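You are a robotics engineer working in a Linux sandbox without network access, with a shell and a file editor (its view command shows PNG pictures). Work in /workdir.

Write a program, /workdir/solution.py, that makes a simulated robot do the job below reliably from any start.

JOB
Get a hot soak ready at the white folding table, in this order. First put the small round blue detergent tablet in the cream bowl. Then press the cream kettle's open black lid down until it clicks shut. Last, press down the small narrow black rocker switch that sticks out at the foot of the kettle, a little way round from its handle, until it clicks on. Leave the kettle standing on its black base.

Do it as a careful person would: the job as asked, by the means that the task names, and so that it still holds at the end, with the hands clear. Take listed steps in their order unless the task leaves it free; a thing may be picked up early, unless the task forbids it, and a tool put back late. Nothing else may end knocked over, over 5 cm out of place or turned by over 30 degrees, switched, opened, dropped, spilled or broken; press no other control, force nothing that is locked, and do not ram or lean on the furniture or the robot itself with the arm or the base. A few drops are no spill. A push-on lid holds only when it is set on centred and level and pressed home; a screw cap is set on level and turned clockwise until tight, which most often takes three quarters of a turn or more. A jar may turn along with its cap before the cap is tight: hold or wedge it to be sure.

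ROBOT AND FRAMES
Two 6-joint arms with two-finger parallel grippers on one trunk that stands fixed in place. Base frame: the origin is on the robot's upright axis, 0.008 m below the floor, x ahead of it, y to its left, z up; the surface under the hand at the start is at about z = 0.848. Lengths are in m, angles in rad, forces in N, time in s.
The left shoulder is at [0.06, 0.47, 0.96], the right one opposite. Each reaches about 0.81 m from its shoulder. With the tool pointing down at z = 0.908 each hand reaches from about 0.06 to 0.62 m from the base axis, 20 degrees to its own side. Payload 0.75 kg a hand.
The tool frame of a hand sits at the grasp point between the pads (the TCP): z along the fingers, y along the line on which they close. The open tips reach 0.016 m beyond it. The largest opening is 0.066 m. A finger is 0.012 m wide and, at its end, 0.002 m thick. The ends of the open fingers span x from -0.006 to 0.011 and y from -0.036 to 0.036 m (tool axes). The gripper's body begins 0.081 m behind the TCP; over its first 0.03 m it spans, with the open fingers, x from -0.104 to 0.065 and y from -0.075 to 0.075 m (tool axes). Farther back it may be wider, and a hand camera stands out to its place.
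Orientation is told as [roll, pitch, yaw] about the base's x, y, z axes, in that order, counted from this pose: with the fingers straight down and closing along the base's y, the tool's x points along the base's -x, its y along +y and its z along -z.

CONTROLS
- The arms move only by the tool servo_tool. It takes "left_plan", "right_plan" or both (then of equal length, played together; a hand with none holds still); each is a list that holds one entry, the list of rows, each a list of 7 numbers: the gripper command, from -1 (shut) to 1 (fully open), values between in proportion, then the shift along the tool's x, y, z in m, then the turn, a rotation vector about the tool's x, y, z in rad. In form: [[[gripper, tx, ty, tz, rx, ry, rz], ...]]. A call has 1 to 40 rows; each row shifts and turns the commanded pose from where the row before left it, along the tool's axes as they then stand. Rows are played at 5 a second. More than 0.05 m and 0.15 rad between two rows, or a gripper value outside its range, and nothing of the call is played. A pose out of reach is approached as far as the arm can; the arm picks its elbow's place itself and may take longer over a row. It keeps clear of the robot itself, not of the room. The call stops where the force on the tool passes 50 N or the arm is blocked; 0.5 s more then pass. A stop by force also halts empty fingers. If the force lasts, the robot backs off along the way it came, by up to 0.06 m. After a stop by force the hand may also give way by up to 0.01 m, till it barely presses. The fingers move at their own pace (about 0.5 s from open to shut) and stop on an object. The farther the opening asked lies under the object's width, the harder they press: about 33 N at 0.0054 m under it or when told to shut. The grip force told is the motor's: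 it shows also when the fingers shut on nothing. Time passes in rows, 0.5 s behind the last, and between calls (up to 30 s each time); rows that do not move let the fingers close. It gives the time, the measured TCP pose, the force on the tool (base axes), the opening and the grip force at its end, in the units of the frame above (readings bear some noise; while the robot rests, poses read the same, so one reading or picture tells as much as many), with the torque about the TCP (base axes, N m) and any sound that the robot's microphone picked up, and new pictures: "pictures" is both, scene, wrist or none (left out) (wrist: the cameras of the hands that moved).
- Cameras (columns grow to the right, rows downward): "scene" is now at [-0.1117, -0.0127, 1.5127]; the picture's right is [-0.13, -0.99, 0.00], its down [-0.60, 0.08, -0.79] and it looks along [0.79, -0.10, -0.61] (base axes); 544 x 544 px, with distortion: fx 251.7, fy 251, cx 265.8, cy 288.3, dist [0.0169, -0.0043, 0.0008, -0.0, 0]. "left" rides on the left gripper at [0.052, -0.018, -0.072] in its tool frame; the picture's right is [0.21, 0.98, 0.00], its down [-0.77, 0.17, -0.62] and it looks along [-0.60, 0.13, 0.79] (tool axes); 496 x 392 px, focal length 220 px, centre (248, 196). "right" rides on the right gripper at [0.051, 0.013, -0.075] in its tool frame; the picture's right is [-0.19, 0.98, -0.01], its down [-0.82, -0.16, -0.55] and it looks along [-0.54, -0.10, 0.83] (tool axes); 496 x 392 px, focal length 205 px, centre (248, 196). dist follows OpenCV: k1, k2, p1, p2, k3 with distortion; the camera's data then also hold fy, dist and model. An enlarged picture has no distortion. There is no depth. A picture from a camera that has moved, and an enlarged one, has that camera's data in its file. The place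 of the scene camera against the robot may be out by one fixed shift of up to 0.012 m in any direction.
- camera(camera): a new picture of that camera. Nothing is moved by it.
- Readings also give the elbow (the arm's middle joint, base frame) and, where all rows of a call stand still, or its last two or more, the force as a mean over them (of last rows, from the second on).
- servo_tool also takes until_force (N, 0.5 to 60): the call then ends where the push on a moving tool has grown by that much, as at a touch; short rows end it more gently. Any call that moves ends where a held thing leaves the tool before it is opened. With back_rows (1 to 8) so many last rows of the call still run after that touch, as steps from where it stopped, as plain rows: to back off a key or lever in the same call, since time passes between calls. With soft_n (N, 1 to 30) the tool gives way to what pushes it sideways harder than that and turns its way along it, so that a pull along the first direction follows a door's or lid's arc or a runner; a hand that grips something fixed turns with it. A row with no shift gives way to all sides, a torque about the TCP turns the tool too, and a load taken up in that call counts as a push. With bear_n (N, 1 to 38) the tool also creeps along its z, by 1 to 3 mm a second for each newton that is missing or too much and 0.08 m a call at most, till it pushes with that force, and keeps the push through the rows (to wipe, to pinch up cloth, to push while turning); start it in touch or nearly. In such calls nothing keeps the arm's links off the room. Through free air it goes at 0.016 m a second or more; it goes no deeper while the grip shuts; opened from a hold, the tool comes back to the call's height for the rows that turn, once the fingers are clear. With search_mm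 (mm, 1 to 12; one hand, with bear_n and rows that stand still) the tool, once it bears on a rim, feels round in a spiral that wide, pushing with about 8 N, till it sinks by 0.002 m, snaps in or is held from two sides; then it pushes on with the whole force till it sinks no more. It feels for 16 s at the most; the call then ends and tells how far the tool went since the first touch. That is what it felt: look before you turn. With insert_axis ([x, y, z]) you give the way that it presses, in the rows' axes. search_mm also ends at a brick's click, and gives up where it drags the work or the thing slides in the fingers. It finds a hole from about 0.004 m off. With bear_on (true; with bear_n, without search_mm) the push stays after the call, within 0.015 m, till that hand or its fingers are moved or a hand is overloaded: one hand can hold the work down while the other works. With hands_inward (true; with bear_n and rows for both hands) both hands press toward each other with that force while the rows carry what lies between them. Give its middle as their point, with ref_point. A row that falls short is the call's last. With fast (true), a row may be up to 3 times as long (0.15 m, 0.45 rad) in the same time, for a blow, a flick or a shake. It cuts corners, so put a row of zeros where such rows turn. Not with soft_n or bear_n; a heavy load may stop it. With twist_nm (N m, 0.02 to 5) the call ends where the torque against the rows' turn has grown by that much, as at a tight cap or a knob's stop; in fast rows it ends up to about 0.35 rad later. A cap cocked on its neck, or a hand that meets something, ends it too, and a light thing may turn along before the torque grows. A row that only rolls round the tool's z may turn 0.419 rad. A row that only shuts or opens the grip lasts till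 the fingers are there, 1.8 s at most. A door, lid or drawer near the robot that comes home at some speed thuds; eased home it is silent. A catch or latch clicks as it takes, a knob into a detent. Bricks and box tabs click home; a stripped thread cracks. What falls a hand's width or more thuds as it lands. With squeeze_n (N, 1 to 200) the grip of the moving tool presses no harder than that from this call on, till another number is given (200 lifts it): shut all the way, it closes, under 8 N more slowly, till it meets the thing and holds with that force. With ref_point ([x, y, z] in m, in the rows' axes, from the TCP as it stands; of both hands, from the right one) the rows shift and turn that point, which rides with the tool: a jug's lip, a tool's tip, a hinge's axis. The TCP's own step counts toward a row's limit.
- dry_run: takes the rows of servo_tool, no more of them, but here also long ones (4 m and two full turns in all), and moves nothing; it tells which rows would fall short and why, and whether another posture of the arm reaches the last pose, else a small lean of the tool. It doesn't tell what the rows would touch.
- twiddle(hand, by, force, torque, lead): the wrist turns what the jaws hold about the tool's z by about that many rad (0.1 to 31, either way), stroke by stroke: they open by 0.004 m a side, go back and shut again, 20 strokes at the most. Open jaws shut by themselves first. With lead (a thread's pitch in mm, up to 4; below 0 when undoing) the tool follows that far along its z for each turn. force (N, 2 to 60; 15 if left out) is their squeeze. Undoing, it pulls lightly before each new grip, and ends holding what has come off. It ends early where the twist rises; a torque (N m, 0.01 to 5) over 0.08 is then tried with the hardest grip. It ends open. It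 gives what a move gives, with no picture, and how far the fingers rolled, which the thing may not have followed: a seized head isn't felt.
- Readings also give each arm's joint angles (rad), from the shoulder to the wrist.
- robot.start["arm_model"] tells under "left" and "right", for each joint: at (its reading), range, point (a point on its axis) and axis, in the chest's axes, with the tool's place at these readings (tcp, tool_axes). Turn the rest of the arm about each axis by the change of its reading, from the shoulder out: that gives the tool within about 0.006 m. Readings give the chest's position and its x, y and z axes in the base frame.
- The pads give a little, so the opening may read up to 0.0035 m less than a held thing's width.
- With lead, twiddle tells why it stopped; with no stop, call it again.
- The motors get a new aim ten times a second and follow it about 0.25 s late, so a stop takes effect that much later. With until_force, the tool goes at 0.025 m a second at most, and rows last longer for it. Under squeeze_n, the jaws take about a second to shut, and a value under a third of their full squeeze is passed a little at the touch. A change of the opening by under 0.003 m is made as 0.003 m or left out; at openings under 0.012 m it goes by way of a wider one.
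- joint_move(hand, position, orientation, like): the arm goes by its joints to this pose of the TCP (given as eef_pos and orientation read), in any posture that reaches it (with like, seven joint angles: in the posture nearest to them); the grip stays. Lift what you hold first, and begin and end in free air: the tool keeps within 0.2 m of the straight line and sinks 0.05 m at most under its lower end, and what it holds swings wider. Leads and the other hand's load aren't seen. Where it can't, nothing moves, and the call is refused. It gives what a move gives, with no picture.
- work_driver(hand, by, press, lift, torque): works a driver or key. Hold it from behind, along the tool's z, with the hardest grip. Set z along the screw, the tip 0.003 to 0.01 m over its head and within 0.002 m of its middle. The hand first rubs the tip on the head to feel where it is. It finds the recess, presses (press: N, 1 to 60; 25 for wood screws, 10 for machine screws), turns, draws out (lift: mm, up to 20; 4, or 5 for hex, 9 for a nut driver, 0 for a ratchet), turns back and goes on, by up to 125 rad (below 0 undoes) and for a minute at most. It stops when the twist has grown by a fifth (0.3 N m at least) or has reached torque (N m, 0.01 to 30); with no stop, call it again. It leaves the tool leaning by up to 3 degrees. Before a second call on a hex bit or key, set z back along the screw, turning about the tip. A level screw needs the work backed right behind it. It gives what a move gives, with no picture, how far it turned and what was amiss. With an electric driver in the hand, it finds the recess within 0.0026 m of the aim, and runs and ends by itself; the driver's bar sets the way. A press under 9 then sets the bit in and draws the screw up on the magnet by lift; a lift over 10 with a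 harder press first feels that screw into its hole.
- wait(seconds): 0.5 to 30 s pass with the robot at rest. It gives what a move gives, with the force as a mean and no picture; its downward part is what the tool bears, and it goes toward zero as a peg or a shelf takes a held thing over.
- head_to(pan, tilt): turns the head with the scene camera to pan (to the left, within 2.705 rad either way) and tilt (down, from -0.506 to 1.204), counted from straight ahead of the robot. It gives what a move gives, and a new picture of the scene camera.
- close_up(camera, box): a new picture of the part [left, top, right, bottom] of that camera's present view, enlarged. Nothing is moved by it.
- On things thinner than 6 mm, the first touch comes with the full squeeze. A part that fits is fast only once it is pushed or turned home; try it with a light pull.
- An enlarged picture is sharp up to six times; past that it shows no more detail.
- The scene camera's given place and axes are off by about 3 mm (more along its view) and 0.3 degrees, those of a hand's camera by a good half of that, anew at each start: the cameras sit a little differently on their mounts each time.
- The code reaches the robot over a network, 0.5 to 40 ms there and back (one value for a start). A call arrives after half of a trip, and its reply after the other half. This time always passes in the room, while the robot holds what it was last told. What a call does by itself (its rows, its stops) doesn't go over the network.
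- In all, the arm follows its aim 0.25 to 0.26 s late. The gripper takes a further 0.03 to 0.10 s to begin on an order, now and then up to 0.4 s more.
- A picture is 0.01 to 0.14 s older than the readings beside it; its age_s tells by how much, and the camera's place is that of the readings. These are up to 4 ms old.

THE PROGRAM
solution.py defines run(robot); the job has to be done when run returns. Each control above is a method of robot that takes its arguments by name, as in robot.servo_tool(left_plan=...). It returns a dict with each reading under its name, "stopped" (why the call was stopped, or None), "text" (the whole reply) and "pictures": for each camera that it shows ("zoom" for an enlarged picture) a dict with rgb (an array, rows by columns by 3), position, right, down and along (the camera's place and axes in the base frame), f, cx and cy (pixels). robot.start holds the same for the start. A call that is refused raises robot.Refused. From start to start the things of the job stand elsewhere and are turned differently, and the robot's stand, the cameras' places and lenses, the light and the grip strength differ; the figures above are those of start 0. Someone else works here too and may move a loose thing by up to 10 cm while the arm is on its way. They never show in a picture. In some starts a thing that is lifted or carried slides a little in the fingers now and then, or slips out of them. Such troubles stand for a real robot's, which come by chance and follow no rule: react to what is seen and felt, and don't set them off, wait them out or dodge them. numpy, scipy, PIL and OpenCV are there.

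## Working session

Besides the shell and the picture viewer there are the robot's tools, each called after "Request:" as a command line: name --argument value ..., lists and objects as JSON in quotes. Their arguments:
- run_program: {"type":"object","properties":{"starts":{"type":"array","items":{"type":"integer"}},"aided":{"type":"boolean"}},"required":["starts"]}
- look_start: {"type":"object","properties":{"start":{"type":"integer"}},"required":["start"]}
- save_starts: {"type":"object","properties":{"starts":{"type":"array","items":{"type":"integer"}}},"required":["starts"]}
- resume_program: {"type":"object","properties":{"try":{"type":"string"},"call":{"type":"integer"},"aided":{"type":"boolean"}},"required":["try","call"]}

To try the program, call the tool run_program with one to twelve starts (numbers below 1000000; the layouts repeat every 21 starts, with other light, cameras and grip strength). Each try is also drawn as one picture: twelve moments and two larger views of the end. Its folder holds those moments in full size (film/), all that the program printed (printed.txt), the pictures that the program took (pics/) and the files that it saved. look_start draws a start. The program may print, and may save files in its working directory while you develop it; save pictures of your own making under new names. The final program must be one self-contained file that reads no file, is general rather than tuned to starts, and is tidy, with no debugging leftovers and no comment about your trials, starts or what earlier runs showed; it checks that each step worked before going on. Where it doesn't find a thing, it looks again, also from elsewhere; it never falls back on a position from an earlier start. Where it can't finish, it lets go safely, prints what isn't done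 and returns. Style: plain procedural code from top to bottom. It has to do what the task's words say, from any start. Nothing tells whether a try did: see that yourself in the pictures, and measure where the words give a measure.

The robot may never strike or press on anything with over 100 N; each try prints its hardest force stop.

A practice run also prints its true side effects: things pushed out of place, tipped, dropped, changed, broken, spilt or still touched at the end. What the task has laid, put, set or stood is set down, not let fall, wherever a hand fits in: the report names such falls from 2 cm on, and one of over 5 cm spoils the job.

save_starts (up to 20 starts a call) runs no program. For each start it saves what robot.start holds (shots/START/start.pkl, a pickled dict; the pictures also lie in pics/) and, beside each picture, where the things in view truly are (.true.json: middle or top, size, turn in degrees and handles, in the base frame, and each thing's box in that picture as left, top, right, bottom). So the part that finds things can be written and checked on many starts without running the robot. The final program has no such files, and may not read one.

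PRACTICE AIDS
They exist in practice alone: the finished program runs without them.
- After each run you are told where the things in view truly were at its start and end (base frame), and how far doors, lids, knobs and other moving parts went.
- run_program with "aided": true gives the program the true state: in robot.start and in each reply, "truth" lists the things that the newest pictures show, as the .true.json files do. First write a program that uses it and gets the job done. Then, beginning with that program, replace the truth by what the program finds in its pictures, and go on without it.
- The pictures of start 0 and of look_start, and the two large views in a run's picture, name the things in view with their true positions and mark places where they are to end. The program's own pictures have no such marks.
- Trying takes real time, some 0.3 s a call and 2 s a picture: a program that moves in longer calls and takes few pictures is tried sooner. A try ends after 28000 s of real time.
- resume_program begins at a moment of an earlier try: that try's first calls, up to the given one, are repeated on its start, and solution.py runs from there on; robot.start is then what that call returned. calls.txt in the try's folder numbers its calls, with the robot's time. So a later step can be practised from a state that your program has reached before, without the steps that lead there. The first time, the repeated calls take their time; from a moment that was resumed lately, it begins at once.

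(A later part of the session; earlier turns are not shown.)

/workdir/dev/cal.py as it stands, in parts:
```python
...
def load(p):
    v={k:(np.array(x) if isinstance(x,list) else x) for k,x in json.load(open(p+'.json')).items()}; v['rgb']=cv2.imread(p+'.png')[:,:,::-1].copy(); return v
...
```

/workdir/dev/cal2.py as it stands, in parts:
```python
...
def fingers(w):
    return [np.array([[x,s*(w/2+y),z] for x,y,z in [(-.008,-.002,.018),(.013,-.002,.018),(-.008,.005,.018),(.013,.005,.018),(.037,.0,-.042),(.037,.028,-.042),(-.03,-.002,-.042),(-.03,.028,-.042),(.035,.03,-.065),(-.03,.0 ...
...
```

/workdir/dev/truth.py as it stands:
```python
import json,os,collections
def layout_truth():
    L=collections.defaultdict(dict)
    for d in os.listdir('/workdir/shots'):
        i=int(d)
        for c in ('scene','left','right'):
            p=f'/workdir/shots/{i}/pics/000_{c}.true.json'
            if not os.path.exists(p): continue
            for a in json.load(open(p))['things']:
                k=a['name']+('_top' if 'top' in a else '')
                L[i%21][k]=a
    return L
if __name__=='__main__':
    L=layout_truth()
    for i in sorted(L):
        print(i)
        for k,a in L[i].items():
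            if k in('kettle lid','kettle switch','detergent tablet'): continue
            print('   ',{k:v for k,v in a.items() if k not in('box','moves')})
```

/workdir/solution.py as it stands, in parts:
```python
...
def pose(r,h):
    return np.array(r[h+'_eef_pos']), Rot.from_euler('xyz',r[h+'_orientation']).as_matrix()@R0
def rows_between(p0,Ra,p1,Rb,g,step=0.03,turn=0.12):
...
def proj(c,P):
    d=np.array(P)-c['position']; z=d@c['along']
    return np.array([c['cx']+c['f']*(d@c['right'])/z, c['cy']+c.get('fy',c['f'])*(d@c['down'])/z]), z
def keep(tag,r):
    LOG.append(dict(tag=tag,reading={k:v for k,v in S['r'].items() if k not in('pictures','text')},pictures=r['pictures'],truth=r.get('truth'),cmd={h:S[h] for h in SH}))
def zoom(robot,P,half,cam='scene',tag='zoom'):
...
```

```bash
cd /workdir; cat > dev/main.py <<'E'
"""Get a hot soak ready: tablet into the bowl, kettle lid shut, kettle switched on.

Things are found by fitting simple solid models to their outlines: first in the scene camera,
then in the camera of the working hand, which tells where they are from the real fingertips.
A thing is a dict of its "parts" (convex point sets, each with a tone of 1 or 0), the "colour"
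that tone 1 stands for, and its "place": x, y, z of its foot, yaw, scale and stretch in height.
"""
import cv2
import numpy as np
from scipy.ndimage import map_coordinates
from scipy.optimize import least_squares
from scipy.spatial import cKDTree
from scipy.spatial.transform import Rotation

UP = np.array([0.0, 0.0, 1.0])
FINGERS_DOWN = np.diag([-1.0, 1.0, -1.0])
SHOULDER = {"left": np.array([0.06, 0.47, 0.96]), "right": np.array([0.06, -0.47, 0.96])}
REST_FROM_SHOULDER = np.array([0.24, 0.0, 0.2])
WRIST_REACH = 0.596
WRIST_TO_TCP = 0.2
FINGERTIP = np.array([0.0025, 0.0, 0.016])
FULL_OPENING = 0.066
GRIP_FORCE = 14

WORK_AREA = ((0.15, 0.95), (-0.85, 0.85))
ROUGH_TABLE_HEIGHT = 0.84
HEAD_POSES = ((-0.15, 0.7), (-0.5, 0.75), (0.3, 0.7))

TABLET_RADIUS, TABLET_HEIGHT, TABLET_BLUE = 0.017, 0.017, 0.0085
BOWL_RADIUS, BOWL_FOOT, BOWL_HEIGHT, BOWL_FLOOR = 0.07, 0.044, 0.076, 0.004

# The kettle's own frame: origin under its axis, x away from the handle.
LID_HINGE = np.array([-0.062, 0.0, 0.218])
LID_OPEN = np.radians(82)
SWITCH_BEARING = np.radians(120)
SWITCH_TOP = np.array([0.113 * np.cos(SWITCH_BEARING), 0.113 * np.sin(SWITCH_BEARING), 0.043])


# ---------------------------------------------------------------- shapes

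def turn(axes, angles):
    return Rotation.from_euler(axes, angles).as_matrix()


def ring(radius, height, count=48):
    angles = np.linspace(0, 2 * np.pi, count, endpoint=False)
    return np.c_[radius * np.cos(angles), radius * np.sin(angles), np.full(count, height)]


def cone(low_radius, low, high_radius, high, levels=2):
    steps = np.linspace([low_radius, low], [high_radius, high], levels)
    return np.vstack([ring(radius, height) for radius, height in steps])


def block(xs, ys, zs):
    return np.array([[x, y, z] for x in xs for y in ys for z in zs])


def placed(points, place):
    size = place[4] * np.array([1.0, 1.0, place[5]])
    return (points * size) @ turn("z", place[3]).T + place[:3]


def tablet_parts(tipped):
    """The white and the blue layer, lying blue side up (0), on edge (pi / 2) or over (pi)."""
    half = TABLET_HEIGHT / 2
    white = cone(TABLET_RADIUS, -half, TABLET_RADIUS, half - TABLET_BLUE) @ turn("x", tipped).T
    blue = cone(TABLET_RADIUS, half - TABLET_BLUE, TABLET_RADIUS, half) @ turn("x", tipped).T
    foot = min(white[:, 2].min(), blue[:, 2].min()) * UP
    return [(white - foot, 0), (blue - foot, 1)]


def bowl_parts():
    return [(cone(BOWL_FOOT, 0, BOWL_RADIUS, BOWL_HEIGHT), 1)]


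def kettle_parts(lid_angle):
    """Base, body, lid, the grip of the handle and the switch."""
    lid = cone(0.06, 0, 0.03, 0.008)
    lid[:, 0] = np.minimum(lid[:, 0], 0.044) + 0.0605
    ball = 0.011 * np.vstack([ring(np.cos(a), np.sin(a), 12) for a in np.linspace(-1.3, 1.3, 6)])
    handle = np.vstack([ball + [-0.127, 0, 0.085], ball + [-0.1225, 0, 0.175]])
    switch = block((0.09, 0.1267), (-0.0105, 0.0105), (0.035, 0.0427))
    return [(cone(0.091, 0, 0.091, 0.0234), 1), (cone(0.0794, 0.0328, 0.061, 0.215), 0),
            (lid @ turn("y", -lid_angle).T + LID_HINGE, 1), (handle, 1),
            (switch @ turn("z", SWITCH_BEARING).T, 1)]


def finger_shapes(opening):
    finger = np.vstack([block((-0.005, 0.011), (-0.002, 0.005), (0.018,)),
                        block((-0.024, 0.027), (-0.002, 0.017), (-0.036,)),
                        block((-0.022, 0.023), (-0.002, 0.021), (-0.055,))])
    return [(finger + [0, opening / 2, 0]) * [1, side, 1] for side in (1, -1)]


# ---------------------------------------------------------------- pictures

def project(view, points):
    offset = points - view["position"]
    depth = np.maximum(offset @ view["along"], 0.005)
    x, y = offset @ view["right"] / depth, offset @ view["down"] / depth
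    k1, k2, p1, p2, k3 = view.get("dist", np.zeros(5))
    r2 = np.minimum(x * x + y * y, 4.0)
    radial = 1 + r2 * (k1 + r2 * (k2 + r2 * k3))
    u = x * radial + 2 * p1 * x * y + p2 * (r2 + 2 * x * x)
    v = y * radial + 2 * p2 * x * y + p1 * (r2 + 2 * y * y)
    return np.stack([view["cx"] + view["f"] * u, view["cy"] + view.get("fy", view["f"]) * v], -1) - 0.5


def on_level(view, pixels, height):
    """Where the rays through these pixels meet a level plane."""
    lens = np.array([[view["f"], 0, view["cx"]], [0, view.get("fy", view["f"]), view["cy"]], [0, 0, 1]])
    flat = cv2.undistortPoints(np.reshape(pixels, (-1, 1, 2)) + 0.5, lens, view.get("dist"))[:, 0]
    rays = flat @ [view["right"], view["down"]] + view["along"]
    return view["position"] + rays * (height - view["position"][2]) / np.minimum(rays[:, 2:], -0.01)


def sample(image, pixels):
    return map_coordinates(image, [pixels[..., 1], pixels[..., 0]], order=1, cval=np.nan)


def fill(image, pixels, value):
    hull = cv2.convexHull(np.clip(pixels, -2000, 2000).astype(np.float32))
    cv2.fillConvexPoly(image, np.round(hull * 8).astype(np.int32), value, shift=3)


def grown(mask, pixels):
    return cv2.dilate(mask.astype(np.uint8), np.ones((2 * pixels + 1,) * 2, np.uint8)) > 0


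def analysed(picture):
    """The picture with maps of its colours, judged against the white of the table."""
    rgb = cv2.GaussianBlur(picture["rgb"].astype(np.float32), (0, 0), 0.8) + 6
    paleness = rgb.min(2)
    rgb /= np.median(rgb[paleness >= np.percentile(paleness, 80)], axis=0)
    red, green, blue = np.log(rgb).transpose(2, 0, 1)
    light = rgb.max(2)
    yellow = (red + green) / 2 - blue
    pale = (light > 0.45) & (np.abs(yellow - 0.1) < 0.3) & (np.abs(red - green) < 0.2)
    blueness = np.minimum(blue - red, 3 * (blue - green))
    return dict(picture, light=light, pale=pale,
                black=np.clip((0.6 - light) / 0.33, 0, 1),
                blue=np.clip((blueness - 0.15) / 0.45, 0, 1) * np.clip((light - 0.3) / 0.1, 0, 1),
                cream=np.where(grown(~pale, 2), np.nan, cv2.GaussianBlur(yellow, (0, 0), 0.8) / 0.08))


def scene_view(job):
    return analysed(job["robot"].camera(camera="scene")["pictures"]["scene"])


def scene_close_up(job, view, centre, radius):
    size = np.array(view["light"].shape[::-1])
    half = max(int(radius * view["f"] / ((centre - view["position"]) @ view["along"])), size[0] // 12)
    middle = np.clip(project(view, centre), half, size - half).astype(int)
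    box = np.r_[middle - half, middle + half].tolist()
    return analysed(job["robot"].close_up(camera="scene", box=box)["pictures"]["zoom"])


def hand_view(job, hand):
    view = analysed(job["robot"].camera(camera=hand)["pictures"][hand])
    view["tcp"], axes = read_pose(job, hand)
    view["fingers"] = [project(view, finger @ axes.T + view["tcp"])
                       for finger in finger_shapes(job["reading"][hand + "_width"])]
    return view


# ---------------------------------------------------------------- fitting models to pictures

def model_pixels(view, points, fit):
    """Pixels of a model's points. A fit is a place and the unread turn of the hand about its TCP."""
    pivot = view.get("tcp", view["position"])
    return project(view, (placed(points, fit) - pivot) @ Rotation.from_rotvec(fit[6:]).as_matrix() + pivot)


def drawing(view, parts, fit):
    """The tones that the model would show; unknown behind the fingers."""
    image = np.zeros_like(view["light"])
    distances = [np.linalg.norm(placed(points.mean(0), fit) - view["position"]) for points, _ in parts]
    for index in np.argsort(distances)[::-1]:
        points, tone = parts[index]
        fill(image, model_pixels(view, points, fit), tone)
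    for finger in view.get("fingers", []):
        fill(image, finger, np.nan)
    return image


def visible_edges(view, parts, fit):
    """Model points along the edges that show, with their normals in the picture toward tone 0."""
    points, normals = [], []
    for corners, _ in parts:
        pixels = model_pixels(view, corners, fit)
        loop = cv2.convexHull(pixels.astype(np.float32), returnPoints=False).ravel()
        loop = np.append(loop, loop[0])
        sides = np.diff(pixels[loop], axis=0)
        lengths = np.linalg.norm(sides, axis=1) + 1e-9
        along = np.interp(np.arange(0, lengths.sum() - 1, 3), np.r_[0, lengths.cumsum()], range(len(loop)))
        side, share = along.astype(int), along[:, None] % 1
        points.append(corners[loop[side]] * (1 - share) + corners[loop[side + 1]] * share)
        normals.append(sides[side, ::-1] * [1, -1] / lengths[side, None])
    points, normals = np.vstack(points), np.vstack(normals)
    pixels, image = model_pixels(view, points, fit), drawing(view, parts, fit)
    step = sample(image, pixels - 2 * normals) - sample(image, pixels + 2 * normals)
    shown = np.abs(step) > 0.9
    return points[shown], normals[shown] * np.sign(step[shown, None])


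def edge_strength(tones, pixels, normals, width):
    return np.nan_to_num(sample(tones, pixels - width * normals) - sample(tones, pixels + width * normals))


def misfit(change, view, guess, spread, points, targets, normals, slack):
    """Residuals of a fit, in which stray edges count for little, and of its way from the guess."""
    gaps = ((model_pixels(view, points, guess + change * spread) - targets) * normals).sum(1)
    return np.r_[0.5 * slack * np.sign(gaps) * np.sqrt(np.log1p((gaps / slack) ** 2)), change]


def fitted(view, thing, spread, search):
    """The thing moved onto its outline, which is looked for within so many pixels.

    spread tells how unsure each number of its place is; "match" is the share of the outline found.
    """
    tones, parts = view[thing["colour"]], thing["parts"]
    guess = np.r_[thing["place"], 0, 0, 0]
    spread = np.r_[spread, [0.05 if "tcp" in view else 0] * 3]
    change = np.zeros(9)
    for stage, reach in enumerate((search, 10, 7, 5, 3, 3)):
        fit = guess + change * spread
        points, normals = visible_edges(view, parts, fit)
        if len(points) < 12:
            return dict(thing, match=0.0, fit=guess)
        pixels = model_pixels(view, points, fit)
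        if stage == 0:
            shifts = np.mgrid[-reach:reach + 1:2, -reach:reach + 1:2].reshape(2, -1).T
            strength = edge_strength(tones, pixels + shifts[:, None], normals, 4)
            targets = pixels + shifts[np.clip(strength, -1, 1).sum(1).argmax()]
            found = np.ones(len(points), bool)
        else:
            offsets = np.arange(-reach, reach + 0.1, 0.25)[:, None]
            probes = pixels + offsets[:, None] * normals
            strength = sum(edge_strength(tones, probes, normals, width) for width in (1, 2)) / 2
            targets = pixels + offsets[(strength * (1 - 0.2 * (offsets / reach) ** 2)).argmax(0)] * normals
            found = strength.max(0) > 0.2
        change = least_squares(misfit, change, max_nfev=12, args=(
            view, guess, spread, points[found], targets[found], normals[found], reach / 3)).x
    fit = guess + change * spread
    gaps = ((model_pixels(view, points, fit) - targets) * normals).sum(1)
    return dict(thing, place=fit[:6], fit=fit, match=np.mean(found & (np.abs(gaps) < 2)))


def overlap(view, thing, fit):
    """How well the model's tones cover those of the picture around it, from 0 to 1."""
    image = drawing(view, thing["parts"], fit)
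    near = grown(image == 1, 25) & ~np.isnan(image)
    tones = view[thing["colour"]][near]
    return np.minimum(image[near], tones).sum() / max(np.maximum(image[near], tones).sum(), 1)


# ---------------------------------------------------------------- finding the things

def best_spot(view, tones, table, inside, outside):
    """The spot of the table where points inside a round thing best stand out from points outside.

    The x of these points runs away from the camera.
    """
    spots = block(np.arange(*WORK_AREA[0], 0.01), np.arange(*WORK_AREA[1], 0.01), [table])
    away = spots - view["position"]
    facing = turn("z", np.arctan2(away[:, 1:2], away[:, :1])).transpose(0, 2, 1)
    inner = sample(tones, project(view, inside @ facing + spots[:, None]))
    outer = sample(tones, project(view, outside @ facing + spots[:, None]))
    level = np.nansum(outer, axis=1) / np.maximum(np.isfinite(outer).sum(1), 1)
    contrast = np.nan_to_num(np.clip(inner - level[:, None], -1, 1)).mean(1)
    on_table = sample(view["pale"].astype(np.float32), project(view, outside @ facing + spots[:, None]))
    return spots[np.argmax(contrast * np.nan_to_num(on_table).mean(1))]


def find_kettle(job, view):
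    front = ring(1, 0, 16)[5:12]
    black = np.vstack([0.088 * front + 0.018 * UP, ring(0.025, 0.218, 4)])
    bright = np.vstack([0.115 * front, 0.072 * front + 0.1 * UP])
    spot = best_spot(view, view["black"], job["table"], black, bright)
    close = scene_close_up(job, view, spot + 0.15 * UP, 0.22)
    kettle = dict(parts=kettle_parts(0)[:2], colour="black", place=np.r_[spot, 0, 1, 1])
    kettle = fitted(close, kettle, [0.03, 0.03, 0, 0, 0.1, 0], 30)
    kettle["parts"] = kettle_parts(0)
    yaws = np.radians(np.arange(-180, 180, 4))
    scores = [overlap(close, kettle, kettle["fit"] + yaw * np.eye(9)[3]) for yaw in yaws]
    kettle["place"][3] = yaws[np.argmax(scores)]
    options = [fitted(close, dict(kettle, lid=angle, parts=kettle_parts(angle)), [0.02, 0.02, 0, 0.1, 0.05, 0.02], 4)
               for angle in (0, LID_OPEN / 3, LID_OPEN * 2 / 3, LID_OPEN)]
    kettle = max(options, key=lambda option: option["match"])
    return kettle if kettle["match"] > 0.5 else None


def find_bowl(job, view):
    cream = view["cream"].copy()
    fill(cream, project(view, placed(cone(0.1, 0, 0.07, 0.22), job["kettle"]["place"])), np.nan)
    inside = np.vstack([ring(0.05, BOWL_HEIGHT, 12), ring(0.03, 0.045, 6), ring(0.03, 0.015, 6)])
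    outside = np.vstack([np.roll(ring(0.1, BOWL_HEIGHT, 16), 4, axis=0)[:9], ring(0.08, 0, 16)[5:12]])
    spot = best_spot(view, cream, job["table"], inside, outside)
    close = scene_close_up(job, view, spot + 0.04 * UP, 0.22)
    bowl = dict(parts=bowl_parts(), colour="cream", place=np.r_[spot, 0, 1, 1])
    bowl = fitted(close, bowl, [0.03, 0.03, 0, 0, 0.08, 0.06], 30)
    return bowl if bowl["match"] > 0.4 else None


def blue_spot(view, table):
    """Where the blue patch on pale ground lies that is most like a tablet in size."""
    count, labels, stats, centres = cv2.connectedComponentsWithStats((view["blue"] > 0.4).astype(np.uint8))
    best, best_score = None, 0.0
    for label in range(1, count):
        spot = on_level(view, centres[label], table + 0.012)[0]
        ray = spot - view["position"]
        full_area = np.pi * (TABLET_RADIUS * view["f"]) ** 2 * np.linalg.norm(ray) / (ray @ view["along"]) ** 3
        size = stats[label, cv2.CC_STAT_AREA] / full_area
        if not 0.04 < size < 3 or not all(low < at < high for at, (low, high) in zip(spot, WORK_AREA)):
            continue
        ground = view["pale"][grown(labels == label, 6) & ~grown(labels == label, 2)].mean()
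        if ground > 0.35 and ground * min(size, 1 / size) > best_score:
            best, best_score = np.r_[spot[:2], table], ground * min(size, 1 / size)
    return best


def fit_tablet(view, spot, scale, spread):
    """The tablet at this spot, lying whichever way suits the picture best."""
    best, best_score = None, 0.45
    for tipped, yaw in [(0, 0), (np.pi, 0)] + [(np.pi / 2, yaw) for yaw in np.arange(12) * np.pi / 6]:
        tablet = dict(parts=tablet_parts(tipped), colour="blue", place=np.r_[spot, yaw, scale, 1],
                      on_edge=tipped == np.pi / 2)
        tablet = fitted(view, tablet, spread, 24)
        score = overlap(view, tablet, tablet["fit"])
        if score > best_score and tablet["match"] > 0.5:
            best, best_score = tablet, score
        if best_score > 0.85:
            break
    return best


def find_tablet(job, view):
    spot = blue_spot(view, job["table"])
    if spot is None:
        return None
    return fit_tablet(scene_close_up(job, view, spot, 0.1), spot, 1, [0.02, 0.02, 0, 0.2, 0.1, 0.04])


def find_clutter(job, view):
    """Points on the low things of strong colour that lie about on the table."""
    other = (~view["pale"]).astype(np.uint8)
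    other[grown(view["blue"] > 0.4, 2)] = 0
    for points, _ in job["kettle"]["parts"]:
        fill(other, project(view, placed(points, job["kettle"]["place"])), 1)
    count, labels, stats, _ = cv2.connectedComponentsWithStats(other)
    clutter = [np.zeros((0, 3))]
    for label in range(1, count):
        if stats[label, cv2.CC_STAT_AREA] >= 6:
            points = on_level(view, np.argwhere(labels == label)[:, ::-1], job["table"] + 0.018)
            if np.ptp(points, axis=0).max() < 0.2:
                clutter.append(points)
    return np.vstack(clutter)


def look_for(job, name, finder):
    """Find a thing with the scene camera; failing that, with the arms away and the head turned."""
    thing = finder(job, scene_view(job))
    for pan, tilt in HEAD_POSES[::-1]:
        if thing is None:
            for hand in SHOULDER:
                rest(job, hand)
            job["robot"].head_to(pan=pan, tilt=tilt)
            thing = finder(job, scene_view(job))
    if thing is None:
        raise RuntimeError(f"the {name} is nowhere to be seen")
    job[name] = thing
    return thing


def rescaled(job, thing, table):
    """What the scene camera saw, moved along its line of sight onto a table of this height."""
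    place = thing["place"].copy()
    ratio = (job["eye"][2] - table) / (job["eye"][2] - place[2])
    place[:3] = job["eye"] + ratio * (place[:3] - job["eye"])
    place[4] *= ratio
    return dict(thing, place=place)


def for_hand(job, thing):
    """Where a thing that the scene camera saw is expected by the arm's readings."""
    thing = rescaled(job, thing, job["table"])
    thing["place"][:2] += job["scene_offset"]
    return thing


def sight(job, hand, thing):
    """The thing as the hand's own camera sees it, or None where it isn't about there."""
    seen = fitted(hand_view(job, hand), thing, [0.012, 0.012, 0.008, 0.01, 0, 0], 50)
    near = np.linalg.norm(seen["place"][:3] - thing["place"][:3]) < 0.04
    return seen if near and seen["match"] > 0.5 else None


def sight_tablet(job, hand, tablet):
    view = hand_view(job, hand)
    spot = blue_spot(view, tablet["place"][2])
    if spot is None:
        return None
    return fit_tablet(view, spot, tablet["place"][4], [0.05, 0.05, 0.02, 0.2, 0, 0])


# ---------------------------------------------------------------- choosing poses

def bearing(hand, point):
    return np.arctan2(point[1] - SHOULDER[hand][1], point[0] - SHOULDER[hand][0])


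def nearest_hand(*points):
    return min(SHOULDER, key=lambda hand: max(np.linalg.norm(point - SHOULDER[hand]) for point in points))


def reaching_axes(hand, points, heading, least_lean=0.0):
    """Tool axes leaning toward the heading just enough to reach all these points, or None."""
    for lean in np.arange(least_lean, np.radians(70), 0.01):
        axes = turn("yz", [-lean, heading]) @ FINGERS_DOWN
        wrists = np.array(points) - WRIST_TO_TCP * axes[:, 2]
        if np.linalg.norm(wrists - SHOULDER[hand], axis=1).max() < WRIST_REACH:
            return axes
    return None


def obstacles(job):
    """A search tree of points on everything that the hand has to keep off."""
    points = [job["clutter"] + np.r_[job["scene_offset"], 0], np.zeros((1, 3))]
    if "kettle" in job:
        lid = job["kettle"]["parts"][2][0]
        handle = block((-0.09, -0.115, -0.138), (-0.01, 0.01), np.arange(0.04, 0.21, 0.02))
        shape = np.vstack([cone(0.091, 0.02, 0.064, 0.22, 12), lid, handle, SWITCH_TOP])
        points.append(placed(shape, for_hand(job, job["kettle"])["place"]))
    if "bowl" in job:
        wall = cone(BOWL_FOOT, 0, BOWL_RADIUS, BOWL_HEIGHT, 12)
        points.append(placed(wall, for_hand(job, job["bowl"])["place"]))
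    return cKDTree(np.vstack(points))


def clearance(job, tree, hand, position, axes, opening):
    """The gap between the obstacles and the hand with its forearm, both taken as rows of balls."""
    lens, side = job["lens"][hand], opening / 2
    rods = [([0.02, lens[1], -0.083, 0.005], [*lens[:2], -0.08, 0.005]),
            ([*(lens + [0.003, 0, -0.004]), 0.012], [*(lens + [0.008, 0, -0.01]), 0.012]),
            ([0.018, -0.065, -0.093, 0.012], [0.018, 0.065, -0.093, 0.012]),
            ([-0.018, -0.065, -0.093, 0.012], [-0.018, 0.065, -0.093, 0.012]),
            ([-0.1, 0, -0.13, 0.03], [0, 0, -0.14, 0.035])]
    for sign in (1, -1):
        for edge in (0.018, -0.016):
            rods.append(([0.0025 + edge / 5, sign * (side + 0.001), 0.014, 0.003],
                         [edge, sign * (side + 0.009), -0.04, 0.01]))
    balls = np.vstack([np.linspace(start, end, 7) for start, end in rods])
    wrist = position - WRIST_TO_TCP * axes[:, 2]
    forearm = np.linspace(wrist, (wrist + SHOULDER[hand]) / 2, 7)
    return min((tree.query(balls[:, :3] @ axes.T + position)[0] - balls[:, 3]).min(),
               tree.query(forearm)[0].min() - 0.04)


def blend(start, end, share):
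    """The pose this far from one pose to another."""
    swing = Rotation.from_matrix(start[1].T @ end[1]).as_rotvec()
    return start[0] + share * (end[0] - start[0]), start[1] @ Rotation.from_rotvec(share * swing).as_matrix()


def grasp_point(tablet, axes):
    """The TCP's place with the fingertips round the tablet, a little above the table."""
    height = 0.012 if tablet["on_edge"] else 0.004
    pads = FINGERTIP - [0, 0, 0.005]
    return tablet["place"][:3] + (height + 0.005) * UP - axes @ pads


def grasp_axes(job, hand, tablet, opening):
    """The way to hold the hand that keeps it farthest from the tablet's neighbours."""
    foot, tree = tablet["place"][:3], obstacles(job)
    swings = np.radians(np.arange(-90, 91, 15))
    if tablet["on_edge"]:
        swings = (tablet["place"][3] - bearing(hand, foot)) % (np.pi / 2) - np.array([0, np.pi / 2])
    best, best_score = None, -np.inf
    for swing in swings:
        axes = reaching_axes(hand, [foot + 0.02 * UP, foot + 0.06 * UP], bearing(hand, foot) + swing)
        if axes is not None:
            gap = min(clearance(job, tree, hand, grasp_point(tablet, axes) + height * UP, axes, opening)
                      for height in (0, 0.03, 0.06))
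            score = min(gap, 0.03) - 0.004 * abs(swing) - 0.02 * np.arccos(-axes[2, 2])
            if score > best_score:
                best, best_score = axes, score
    if best is None:
        raise RuntimeError("the tablet is out of reach")
    return best


def release_pose(job, hand, bowl, held, opening):
    """The TCP's place from the bowl's foot, and its axes, with the held tablet on the bowl's floor."""
    foot, tree = bowl["place"][:3], obstacles(job)
    spots = np.vstack([ring(0, 0, 1), ring(0.008, 0, 8), ring(0.015, 0, 12), ring(0.021, 0, 12)])
    best, best_score = None, -np.inf
    for spot in spots:
        for swing in np.radians([0, -20, 20, -45, 45, -80, 80]):
            axes = reaching_axes(hand, [foot + spot + 0.03 * UP], bearing(hand, foot) + swing)
            if axes is None:
                continue
            tablet = held @ axes.T
            position = foot + spot + np.r_[-tablet[:, :2].mean(0), BOWL_FLOOR - tablet[:, 2].min()]
            gap = min(clearance(job, tree, hand, position, axes, opening), tree.query(tablet + position)[0].min())
            score = min(gap, 0.02) - 0.002 * abs(swing) - 0.05 * np.linalg.norm(spot)
            if score > best_score:
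                best, best_score = (position - foot, axes), score
    if best is None:
        raise RuntimeError("the bowl is out of reach")
    return best


def raised(hand, position, axes, height):
    """The pose so far above this one, leaning further where the arm's reach calls for it."""
    position = position + height * UP
    sideways = np.cross(position - SHOULDER[hand], UP)
    step = Rotation.from_rotvec(0.01 * sideways / np.linalg.norm(sideways)).as_matrix()
    for _ in range(60):
        if np.linalg.norm(position - WRIST_TO_TCP * axes[:, 2] - SHOULDER[hand]) > WRIST_REACH + 0.003:
            axes = step @ axes
    return position, axes


# ---------------------------------------------------------------- moving

def read_pose(job, hand):
    reading = job["reading"]
    return np.array(reading[hand + "_eef_pos"]), turn("xyz", reading[hand + "_orientation"]) @ FINGERS_DOWN


def play(job, hand, poses, step=0.03, **options):
    """Lead the hand's command through these poses. Tells whether it ran without a stop."""
    grip = 2 * job["opening"][hand] / FULL_OPENING - 1
    rows, last = [], job["command"][hand]
    for pose in poses:
        swing = Rotation.from_matrix(last[1].T @ pose[1]).as_rotvec()
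        count = int(max(np.linalg.norm(pose[0] - last[0]) / step, np.linalg.norm(swing) / 0.12)) + 1
        for index in range(count):
            shift = blend(last, pose, index / count)[1].T @ (pose[0] - last[0])
            rows.append(np.r_[grip, shift / count, swing / count].tolist())
        last = pose
    for first in range(0, len(rows), 40):
        job["reading"] = job["robot"].servo_tool(**{hand + "_plan": [rows[first:first + 40]]}, **options)
        job["clicked"] |= "click" in str(job["reading"].get("heard"))
        if job["reading"]["stopped"]:
            job["command"][hand] = read_pose(job, hand)
            return False
    job["command"][hand] = last
    return True


def set_opening(job, hand, opening):
    job["opening"][hand] = min(opening, FULL_OPENING)
    play(job, hand, [job["command"][hand]] * 2, squeeze_n=GRIP_FORCE)


def move(job, hand, position, axes, within=0.008, step=0.015):
    """Go straight to a pose, then make up what the soft joints leave. Tells whether it ran freely."""
    for _ in range(5):
        command = job["command"][hand][0] + position - read_pose(job, hand)[0]
        if not play(job, hand, [(command, axes)], step):
            return False
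        missing = position - read_pose(job, hand)[0]
        if np.linalg.norm(missing[:2]) < within and abs(missing[2]) < 1.5 * within:
            break
        if np.linalg.norm(command + missing - position) > 0.06:
            return False
    return True


def travel(job, hand, position, axes, step=0.03):
    """Go to a pose by the shortest of a few ways that keeps the hand clear of the things."""
    start, end, tree = read_pose(job, hand), (position, axes), obstacles(job)
    middle, middle_axes = blend(start, end, 0.5)
    home = SHOULDER[hand] + REST_FROM_SHOULDER
    best, best_score = None, -np.inf
    for via in (middle, middle + 0.06 * UP, 0.7 * middle + 0.3 * home, 0.4 * middle + 0.6 * home, home):
        pose = raised(hand, via, middle_axes, 0)
        gap = min(clearance(job, tree, hand, *blend(pose, far, share), job["opening"][hand])
                  for far in (start, end) for share in np.linspace(0, 0.9, 8))
        score = min(gap, 0.04) - 0.1 * np.linalg.norm(via - middle)
        if score > best_score:
            best, best_score = pose, score
    sag = max(job["command"][hand][0][2] - start[0][2], 0) * UP
    if not play(job, hand, [(best[0] + sag, best[1]), end], step):
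        return False
    return np.linalg.norm(position - read_pose(job, hand)[0]) < 0.01 or move(job, hand, position, axes)


def lift(job, hand, height):
    """Go straight up until the TCP is at least this high."""
    position, axes = read_pose(job, hand)[0], job["command"][hand][1]
    return position[2] > height or move(job, hand, *raised(hand, position, axes, height - position[2]))


def rest(job, hand):
    home = SHOULDER[hand] + REST_FROM_SHOULDER
    if np.linalg.norm(home - read_pose(job, hand)[0]) > 0.03:
        lift(job, hand, job["table"] + 0.12)
        travel(job, hand, home, FINGERS_DOWN)


def press_down(job, hand, lowest, give):
    """Sink in small steps toward the lowest point until something clicks or holds the hand back.

    The soft arm presses the harder the farther it trails its command, so give limits the force.
    """
    trailing = 0.0
    job["clicked"] = False
    while trailing < give and not job["clicked"]:
        position = read_pose(job, hand)[0]
        if position[2] < lowest[2]:
            break
        step = 0.003 + 0.1 * trailing
        steer = np.clip(0.5 * (lowest - position)[:2], -0.001, 0.001) * (trailing < 0.003)
        command, axes = job["command"][hand]
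        if not play(job, hand, [(command + np.r_[steer, -step], axes)]):
            break
        trailing = max(trailing + step - (position[2] - read_pose(job, hand)[0][2]), 0.0)


# ---------------------------------------------------------------- the tablet

def holding(job, hand):
    return job["opening"][hand] == 0 and job["reading"][hand + "_width"] > 0.008


def in_bowl(tablet, bowl):
    return np.linalg.norm(tablet["place"][:2] - bowl["place"][:2]) < BOWL_FOOT * bowl["place"][4]


def carrying_height(job):
    return job["table"] + BOWL_HEIGHT * job["bowl"]["place"][4:].prod() + 0.05


def learn_table(job, from_scene, from_hand):
    """Take the table's height and the scene camera's offset from two sightings of one thing."""
    offset = from_hand["place"][:2] - rescaled(job, from_scene, from_hand["place"][2])["place"][:2]
    job["table"] = from_hand["place"][2]
    if np.linalg.norm(offset) < 0.035:
        job["scene_offset"] = offset


def pick_tablet(job, hand):
    """Home in on the tablet and grip it. Gives its points in the tool's axes, or None."""
    tablet = for_hand(job, job["tablet"])
    opening = 2 * TABLET_RADIUS * tablet["place"][4] + 0.024
    job["opening"][hand] = min(opening, FULL_OPENING)
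    heights = [carrying_height(job) - job["table"] - 0.01, 0.04, 0.0]
    stage = 0
    for _ in range(10):
        if stage == 0:
            axes = grasp_axes(job, hand, tablet, opening)
            lift(job, hand, carrying_height(job))
            arrived = travel(job, hand, *raised(hand, grasp_point(tablet, axes), axes, heights[0]))
        else:
            arrived = move(job, hand, *raised(hand, grasp_point(tablet, axes), axes, heights[stage]), within=0.002)
        seen = sight_tablet(job, hand, tablet) if arrived else None
        if seen is None:
            return None
        shift = np.linalg.norm(seen["place"][:2] - tablet["place"][:2])
        tablet = seen
        if stage < 2:
            learn_table(job, job["tablet"], seen)
            tablet["place"][4] = for_hand(job, job["tablet"])["place"][4]
        stage = stage + 1 if shift < (0.035, 0.015, 0.004)[stage] else stage if shift < 0.012 else 0
        if stage == 3:
            set_opening(job, hand, 0)
            position, axes = job["picked_at"] = read_pose(job, hand)
            points = placed(np.vstack([points for points, _ in tablet["parts"]]), tablet["place"])
            return (points - position) @ axes if holding(job, hand) else None
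    return None


def set_down(job, hand, position, axes):
    """Lower the held tablet until it rests at about this pose, let go and draw the hand up."""
    if move(job, hand, *raised(hand, position, axes, 0.014), within=0.004) and holding(job, hand):
        press_down(job, hand, position - 0.012 * UP, 0.005)
    set_opening(job, hand, job["reading"][hand + "_width"] + 0.014)
    lift(job, hand, carrying_height(job))


def place_tablet(job, hand, held):
    """Carry the tablet to the bowl and set it down inside. Tells whether it is then seen there."""
    for _ in range(4):
        bowl = for_hand(job, job["bowl"])
        offset, axes = release_pose(job, hand, bowl, held, job["reading"][hand + "_width"] + 0.014)
        rise = carrying_height(job) - bowl["place"][2] - offset[2]
        above = raised(hand, bowl["place"][:3] + offset, axes, rise)
        if not (lift(job, hand, carrying_height(job)) and travel(job, hand, *above, step=0.02) and holding(job, hand)):
            return False
        again = find_bowl(job, scene_view(job))
        if again is not None and np.linalg.norm(for_hand(job, again)["place"][:2] - bowl["place"][:2]) > 0.01:
            job["bowl"] = again
            continue
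        seen = sight(job, hand, bowl)
        if seen is None and again is None:
            look_for(job, "bowl", find_bowl)
            continue
        bowl = seen or bowl
        set_down(job, hand, bowl["place"][:3] + offset, axes)
        tablet = sight_tablet(job, hand, for_hand(job, job["tablet"]))
        return tablet is not None and in_bowl(tablet, bowl)
    return False


def put_tablet_in_bowl(job):
    for _ in range(6):
        look_for(job, "kettle", find_kettle)
        bowl = look_for(job, "bowl", find_bowl)
        tablet = look_for(job, "tablet", find_tablet)
        if in_bowl(tablet, bowl):
            return
        job["clutter"] = find_clutter(job, scene_view(job))
        hand = nearest_hand(tablet["place"][:3], bowl["place"][:3])
        held = pick_tablet(job, hand)
        done = held is not None and place_tablet(job, hand, held)
        let_go(job, hand)
        if done:
            return
    raise RuntimeError("the tablet could not be brought into the bowl")


def let_go(job, hand):
    """Put back what the hand still holds, and take the hand away."""
    if holding(job, hand) and "picked_at" in job:
        position, axes = job["picked_at"]
        lift(job, hand, carrying_height(job))
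        travel(job, hand, *raised(hand, position, axes, carrying_height(job) - position[2]))
        set_down(job, hand, position, axes)
    rest(job, hand)


# ---------------------------------------------------------------- the kettle

def lid_point(kettle, side, angle, gap):
    """A point so far off the lid's top, beside its knob, with the lid open by this angle."""
    return placed(turn("y", -angle) @ [0.072, 0.029 * side, 0.009 + gap] + LID_HINGE, kettle["place"])


def press_lid(job):
    """Swing the lid down with the shut fingers and press it home. Tells whether it clicked."""
    kettle = for_hand(job, job["kettle"])
    hand = nearest_hand(kettle["place"][:3])
    side = 1 if hand == "left" else -1
    angles = np.linspace(max(kettle["lid"], 0.5), 0.5, 7)
    spot = lid_point(kettle, side, 0, 0)
    arc = [lid_point(kettle, side, angle, 0) for angle in angles]
    axes = reaching_axes(hand, arc + [spot + 0.04 * UP], bearing(hand, spot), np.radians(35))
    if axes is None:
        raise RuntimeError("the lid is out of reach")
    tip = axes @ FINGERTIP
    job["opening"][hand] = FULL_OPENING
    if not travel(job, hand, lid_point(kettle, side, angles[0], 0.1) - tip, axes):
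        return False
    seen = sight(job, hand, kettle)
    if seen is None:
        again = find_kettle(job, scene_view(job))
        if again is None or np.linalg.norm(again["place"][:2] - job["kettle"]["place"][:2]) > 0.015:
            return False
    kettle = seen or kettle
    set_opening(job, hand, 0)
    job["clicked"] = False
    way = [lid_point(kettle, side, angles[0], 0.03)] + [lid_point(kettle, side, angle, 0) for angle in angles]
    if play(job, hand, [(point - tip, axes) for point in way], step=0.008):
        latched = job["clicked"]
        kettle = sight(job, hand, dict(kettle, parts=kettle_parts(0))) or kettle
        move(job, hand, lid_point(kettle, side, 0, 0.015) - tip, axes, within=0.005)
        latched |= job["clicked"]
        press_down(job, hand, lid_point(kettle, side, 0, -0.035) - tip, 0.008 if latched else 0.08)
        job["clicked"] |= latched
    move(job, hand, lid_point(kettle, side, LID_OPEN, 0.06) - tip, axes)
    return job["clicked"]


def shut_lid(job):
    clicked = False
    look_for(job, "kettle", find_kettle)
    for _ in range(4):
        clicked |= press_lid(job)
        for hand in SHOULDER:
            rest(job, hand)
        if look_for(job, "kettle", find_kettle)["lid"] > 0:
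            clicked = False
        if clicked:
            return
    raise RuntimeError("the lid did not click shut")


def press_switch(job):
    """Home in on the switch and press it down. Tells whether it clicked."""
    kettle = for_hand(job, job["kettle"])
    spot = placed(SWITCH_TOP, kettle["place"])
    hand = nearest_hand(spot + 5 * (spot - kettle["place"][:3]))
    axes = reaching_axes(hand, [spot + 0.04 * UP], bearing(hand, spot), np.radians(35))
    if axes is None:
        raise RuntimeError("the switch is out of reach")
    # Rolled on its side, the hand keeps off the kettle and sees the switch against the table.
    axes = axes @ turn("z", -np.pi / 2 if hand == "left" else np.pi / 2)
    tip = axes @ FINGERTIP
    standoff = 0.04 * UP - 0.05 * axes[:, 2] - tip
    job["clicked"] = False
    set_opening(job, hand, 0)
    if not travel(job, hand, spot + standoff, axes):
        return False
    for attempt in range(4):
        kettle = sight(job, hand, kettle)
        if kettle is None:
            break
        shift = np.linalg.norm(placed(SWITCH_TOP, kettle["place"]) - spot)
        spot = placed(SWITCH_TOP, kettle["place"])
        if attempt > 0 and shift < 0.006:
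            move(job, hand, spot + 0.01 * UP - tip, axes, within=0.003)
            if not job["clicked"]:
                press_down(job, hand, spot - 0.022 * UP - tip, 0.03)
            break
        move(job, hand, spot + 0.025 * UP - tip, axes, within=0.003)
    move(job, hand, spot + standoff, axes)
    return job["clicked"]


def lamp_lit(job):
    """Whether the lamp in the switch shines: a bright spot with black all round it."""
    spot = placed(SWITCH_TOP - 0.01 * UP, job["kettle"]["place"])
    close = scene_close_up(job, scene_view(job), spot, 0.1)
    count, labels, stats, centres = cv2.connectedComponentsWithStats((close["light"] > 0.8).astype(np.uint8))
    pixel = np.linalg.norm(spot - close["position"]) / close["f"]
    widths = np.sqrt(stats[1:, cv2.CC_STAT_AREA]) * pixel
    distances = np.linalg.norm(centres[1:] - project(close, spot), axis=1) * pixel
    return bool(np.any((widths > 0.0015) & (widths < 0.01) & (distances < 0.01)))


def switch_on(job):
    for _ in range(4):
        press_switch(job)
        for hand in SHOULDER:
            rest(job, hand)
        look_for(job, "kettle", find_kettle)
        if lamp_lit(job):
            return
    raise RuntimeError("the switch did not come on")


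# ---------------------------------------------------------------- the job

def run(robot):
    job = dict(robot=robot, reading=robot.start, clicked=False, table=ROUGH_TABLE_HEIGHT,
               scene_offset=np.zeros(2), clutter=np.zeros((0, 3)), command={}, opening={}, lens={})
    for hand in SHOULDER:
        position, axes = job["command"][hand] = read_pose(job, hand)
        job["opening"][hand] = FULL_OPENING
        job["lens"][hand] = (robot.start["pictures"][hand]["position"] - position) @ axes
    steps = [("put the tablet in the bowl", put_tablet_in_bowl),
             ("shut the kettle's lid", shut_lid),
             ("switch the kettle on", switch_on)]
    try:
        for hand in SHOULDER:
            rest(job, hand)
        pan, tilt = HEAD_POSES[0]
        job["eye"] = robot.head_to(pan=pan, tilt=tilt)["pictures"]["scene"]["position"]
        while steps:
            steps[0][1](job)
            print("Done:", steps.pop(0)[0])
    except (RuntimeError, robot.Refused) as reason:
        print(f"Stopped: {reason}. Not done:", "; ".join(name for name, _ in steps))
        for hand in SHOULDER:
            let_go(job, hand)
E
cat > dev/wrap.py <<'E'


# ================= development wrapper =================
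import pickle as _pk, time as _tm, traceback as _tb
np.set_printoptions(precision=4, suppress=True, linewidth=200)
_LOG, _FITS, _ST = [], [], {"n": 0}
def _truth():
    return {a['name'] + ('_top' if 'top' in a else ''): a for a in _ST.get('truth') or []}
class _Proxy:
    def __init__(s, r): s._r = r; s.start = r.start; s.Refused = r.Refused; _ST['truth'] = r.start.get('truth')
    def __getattr__(s, name):
        f = getattr(s._r, name)
        def g(**k):
            r = f(**k); _ST['n'] += 1
            if r.get('truth'): _ST['truth'] = r['truth']
            for p in r['pictures'].values(): p['n'] = _ST['n']
            if r.get('heard') and name != 'servo_tool': print('   HEARD', name, r['heard'])
            return r
        return g
def _wrap(name, after):
    f = globals()[name]
    def g(*a, **k):
        r = f(*a, **k); after(r, *a, **k); return r
    globals()[name] = g
def _after_play(ok, job, hand, poses, *a, **k):
    r = job['reading']; p, R = read_pose(job, hand); T = _truth(); s = ''
    who = '<'.join(f.name for f in _tb.extract_stack()[::-1] if f.name not in ('g', '_after_play'))[:28]
    if 'detergent tablet' in T and np.linalg.norm(T['detergent tablet']['centre'] - p) < 0.06:
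        s += f" tab-tcp {np.round((T['detergent tablet']['centre'] - p) * 1000)} foot {T['detergent tablet']['foot_top_z'][0]} tilt {T['detergent tablet']['tilt']}"
    s += ' ' + str([T[n]['now'] for n in ('kettle lid', 'kettle switch') if n in T])
    print(f"  {_ST['n']:3d} {r['time']:5.1f} {hand[0]} {who:28s} {p} err {np.round((p - poses[-1][0]) * 1000)} lean {np.degrees(np.arccos(-R[2,2])):.0f} fz {r[hand+'_contact_force'][2]} w {r[hand+'_width']}{s}", *[f'{k.upper()}:{r[k]}' for k in ('heard', 'stopped') if r.get(k)])
_wrap('play', _after_play)
def _after_fit(r, view, thing, spread, search):
    _FITS.append(dict(view={k: v for k, v in view.items() if k not in ('light', 'pale', 'black', 'blue', 'cream')}, thing=dict(thing, place=thing['place'].copy()), spread=spread, search=search, result=dict(r, fit=r['fit'].copy()), truth=_truth(), who=[f.name for f in _tb.extract_stack()]))
_wrap('fitted', _after_fit)
def _show(name):
    def after(r, *a, **k):
        if r is None: print(f"{_ST['n']} {name}: None", f"last match {_FITS[-1]['result']['match']:.2f}" if _FITS else ''); return
        T = _truth(); e = ''
        key = {'blue': 'detergent tablet', 'cream': 'starch bowl'}.get(r['colour'])
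        if key in T: e = f"ERR {np.round((r['place'][:3] - np.r_[T[key]['centre'][:2], T[key]['foot_top_z'][0]]) * 1000)} size {T[key]['size']}"
        if key is None and 'kettle switch' in T and 'kettle lid' in T: e = f"ERR sw {np.round((placed(SWITCH_TOP, r['place']) - T['kettle switch']['handles'][0]) * 1000)} hinge {np.round((placed(LID_HINGE, r['place']) - T['kettle lid']['pivot']) * 1000)}"
        print(f"{_ST['n']} {name} {r['colour']}: {r['place']} turn {np.round(np.degrees(r['fit'][6:]), 1)} match {r['match']:.2f} lid {r.get('lid', 0):.1f} edge {r.get('on_edge')} {e}")
    _wrap(name, after)
for _n in ('find_kettle', 'find_bowl', 'find_tablet', 'sight', 'sight_tablet'): _show(_n)
for _n in ('lamp_lit', 'press_lid', 'press_switch', 'place_tablet'): _wrap(_n, lambda r, *a, _n=_n, **k: print(_ST['n'], _n, '->', r))
_wrap('release_pose', lambda r, job, hand, bowl, held, opening: print('release_pose', r[0], 'lean', np.degrees(np.arccos(-r[1][2, 2])).round(), 'R', np.linalg.norm((bowl['place'][:3] - SHOULDER[hand])[:2]).round(3), 'gap', round(clearance(job, obstacles(job), hand, bowl['place'][:3] + r[0], r[1], opening), 4)))
_run = run
def run(robot):
    t = _tm.process_time()
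    try: _run(_Proxy(robot))
    finally:
        _pk.dump(_FITS, open('fits.pkl', 'wb')); print('cpu', round(_tm.process_time() - t, 1))
E
cat > dev/build.sh <<'E'
#!/bin/sh
# development build: log goes to log.txt so that the run's reply stays short
cd /workdir; cat dev/main.py dev/wrap.py $@ > solution.py
cat >> solution.py <<'X'
import builtins as _b
_logf = open('log.txt', 'w')
def print(*a, **k):
    _b.print(*a, file=_logf, flush=True)
    if str(a[0]).startswith(('Stopped',)): _b.print(*a)
X
E
chmod +x dev/build.sh
cat > dev/coarse.py <<'E'
import sys,pickle,os,time; sys.path.insert(0,'/workdir/dev')
from main import *
import main
from truth import layout_truth
np.set_printoptions(precision=3,suppress=True,linewidth=200)
L=layout_truth()
class Fake:
    def __init__(s,v): s.v=v
    def close_up(s,camera,box):
        v=s.v; z=544/(box[2]-box[0]); K=np.array([[v['f'],0,v['cx']-.5],[0,v.get('fy',v['f']),v['cy']-.5],[0,0,1]])
        o={k:v[k] for k in('position','right','down','along')}; o.update(f=v['f']*z,cx=(v['cx']-box[0])*z,cy=(v['cy']-box[1])*z)
        m=cv2.initUndistortRectifyMap(K,v.get('dist'),None,np.array([[o['f'],0,o['cx']-.5],[0,o['f'],o['cy']-.5],[0,0,1]]),(544,544),cv2.CV_32FC1)
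        o['rgb']=cv2.remap(v['rgb'],*m,cv2.INTER_CUBIC); return {'pictures':{'zoom':o}}
spots=[]
bs=main.best_spot
def bs2(*a): r=bs(*a); spots.append(r); return r
main.best_spot=bs2
for i in sorted(map(int,os.listdir('shots')))[int(sys.argv[1]):int(sys.argv[2])]:
    s=pickle.load(open(f'shots/{i}/start.pkl','rb')); v=analysed(s['pictures']['scene']); T=L[i%21]; z=T['detergent tablet']['foot_top_z'][0]
    job=dict(robot=Fake(v),table=z); t=time.time()
    lid=T['kettle lid']; yaw=np.arctan2(lid['axis'][0],-lid['axis'][1]); sc=(lid['pivot'][2]-z)/.218
    kp=np.r_[np.array(lid['pivot'])-placed(LID_HINGE,np.r_[0,0,0,yaw,sc,1]),yaw,sc,1]
    k=find_kettle(job,v); job['kettle']=dict(place=kp,parts=kettle_parts(LID_OPEN)); b=find_bowl(job,v); tb=blue_spot(v,z)
    print(i,v.get('model'),'kettle',np.round((spots[-2]-kp[:3])[:2]*1000),k and (round(k['match'],2),round(np.degrees(k['place'][3]-yaw),1)),'bowl',spots[-1][:2],'R',np.linalg.norm((spots[-1]-SHOULDER['right'])[:2]).round(3),'tab',None if tb is None else np.round((tb-T['detergent tablet']['centre'])[:2]*1000),round(time.time()-t,1))
E
python3 dev/coarse.py 0 39 | sed 's/np.float64//g'
```

```text
0 radial kettle [ 3. -4.] ((0.78), (0.1)) bowl [ 0.5  -0.29] R 0.475 tab [ 3. -8.] 0.6
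1 radial kettle [10.  6.] ((0.79), (-0.1)) bowl [ 0.49 -0.19] R 0.513 tab [ 3. -2.] 0.6
2 radial kettle [12. -6.] ((0.81), (-0.4)) bowl [ 0.52 -0.3 ] R 0.49 tab [  4. -10.] 0.6
3 radial kettle [15. -6.] ((0.74), (0.5)) bowl [ 0.55 -0.31] R 0.515 tab [ 6. -1.] 0.6
4 radial kettle [-5.  1.] ((0.82), (0.1)) bowl [ 0.58 -0.18] R 0.595 tab [ 4. -7.] 0.6
5 radial kettle [14.  2.] ((0.84), (-0.1)) bowl [ 0.48 -0.25] R 0.474 tab [8. 2.] 0.6
6 radial kettle [17. -2.] ((0.8), (0.4)) bowl [ 0.74 -0.15] R 0.752 tab [15. -2.] 0.6
7 radial kettle [ 8. -2.] ((0.82), (0.1)) bowl [ 0.6 -0.2] R 0.604 tab [10. -9.] 0.6
8 radial kettle [-5. 10.] ((0.77), (-0.2)) bowl [ 0.5  -0.33] R 0.462 tab [ 4. -4.] 0.6
9 radial kettle [9. 1.] ((0.76), (-0.3)) bowl [ 0.6  -0.22] R 0.595 tab [ 9. -9.] 0.7
10 radial kettle [13. -5.] ((0.81), (-0.0)) bowl [ 0.5  -0.26] R 0.488 tab [ 12. -10.] 0.6
12 radial kettle [ 9. -5.] ((0.82), (-0.0)) bowl [ 0.58 -0.22] R 0.577 tab [ 1. -3.] 0.6
13 radial kettle [12. -9.] ((0.82), (0.2)) bowl [ 0.52 -0.29] R 0.494 tab [ 5. -3.] 0.6
14 radial kettle [12. 11.] ((0.69), (-0.0)) bowl [ 0.49 -0.08] R 0.581 tab [5. 6.] 0.6
15 radial kettle [-4. -2.] ((0.79), (0.3)) bowl [ 0.63 -0.11] R 0.674 tab [ 3. -5.] 0.6
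16 radial kettle [29. -4.] ((0.74), (0.7)) bowl [ 0.77 -0.43] R 0.711 tab [13. -4.] 0.6
17 radial kettle [21. 10.] ((0.82), (0.1)) bowl [ 0.59 -0.27] R 0.566 tab [ 4. -4.] 0.6
18 radial kettle [-1.  2.] ((0.78), (0.3)) bowl [ 0.49 -0.34] R 0.449 tab [-3.  0.] 0.6
19 radial kettle [-17.   1.] ((0.83), (0.2)) bowl [ 0.59 -0.26] R 0.57 tab [-0. -6.] 0.6
20 radial kettle [9. 7.] ((0.78), (-0.4)) bowl [ 0.55 -0.25] R 0.537 tab [ 1. -8.] 0.6
21 radial kettle [3. 6.] ((0.78), (0.2)) bowl [ 0.5  -0.28] R 0.479 tab [ 8. -2.] 0.6
22 radial kettle [20.  6.] ((0.78), (-0.2)) bowl [ 0.48 -0.19] R 0.505 tab [1. 3.] 0.6
23 radial kettle [12.  4.] ((0.78), (-0.0)) bowl [ 0.5  -0.28] R 0.479 tab [10. -4.] 0.6
24 radial kettle [15. 14.] ((0.84), (0.4)) bowl [ 0.53 -0.28] R 0.507 tab [4. 0.] 0.6
25 radial kettle [15.  1.] ((0.8), (0.3)) bowl [ 0.58 -0.17] R 0.6 tab [15.  1.] 0.6
26 radial kettle [14. -8.] ((0.79), (-0.1)) bowl [ 0.45 -0.24] R 0.453 tab [-1. -3.] 0.6
27 radial kettle [ 7. -2.] ((0.79), (0.4)) bowl [ 0.72 -0.15] R 0.733 tab [5. 1.] 0.6
28 radial kettle [ 8. -2.] ((0.77), (-0.2)) bowl [ 0.59 -0.2 ] R 0.595 tab [ 3. -2.] 0.6
29 radial kettle [-5. -0.] ((0.75), (-0.1)) bowl [ 0.51 -0.33] R 0.471 tab [ 7. -9.] 0.6
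30 radial kettle [-1. -9.] ((0.77), (-0.5)) bowl [ 0.6  -0.23] R 0.591 tab [  4. -12.] 0.6
31 radial kettle [3. 5.] ((0.83), (0.3)) bowl [ 0.49 -0.25] R 0.483 tab [ 1. -3.] 0.6
32 radial kettle [ 4. -3.] ((0.76), (-0.2)) bowl [ 0.57 -0.24] R 0.559 tab [ 8. -7.] 0.6
33 radial kettle [ 9. -5.] ((0.81), (0.2)) bowl [ 0.59 -0.22] R 0.586 tab [ 8. -6.] 0.6
34 radial kettle [2. 1.] ((0.78), (0.1)) bowl [ 0.52 -0.29] R 0.494 tab [ 3. -2.] 0.6
35 radial kettle [12.  1.] ((0.76), (-0.1)) bowl [ 0.49 -0.09] R 0.574 tab [ 3. -1.] 0.6
36 radial kettle [6. 8.] ((0.67), (0.5)) bowl [ 0.62 -0.11] R 0.666 tab [-3.  2.] 0.6
37 radial kettle [ 9. -4.] ((0.76), (0.6)) bowl [ 0.76 -0.44] R 0.701 tab [  3. -11.] 0.6
38 radial kettle [21. -0.] ((0.82), (0.2)) bowl [ 0.6  -0.27] R 0.576 tab [ 5. -5.] 0.6
39 radial kettle [19. -8.] ((0.75), (-0.2)) bowl [ 0.5  -0.35] R 0.456 tab [  5. -16.] 0.6
```

```bash
cd /workdir; dev/build.sh; python3 -c "import ast;ast.parse(open('solution.py').read())"
```

```text
(no output)
```

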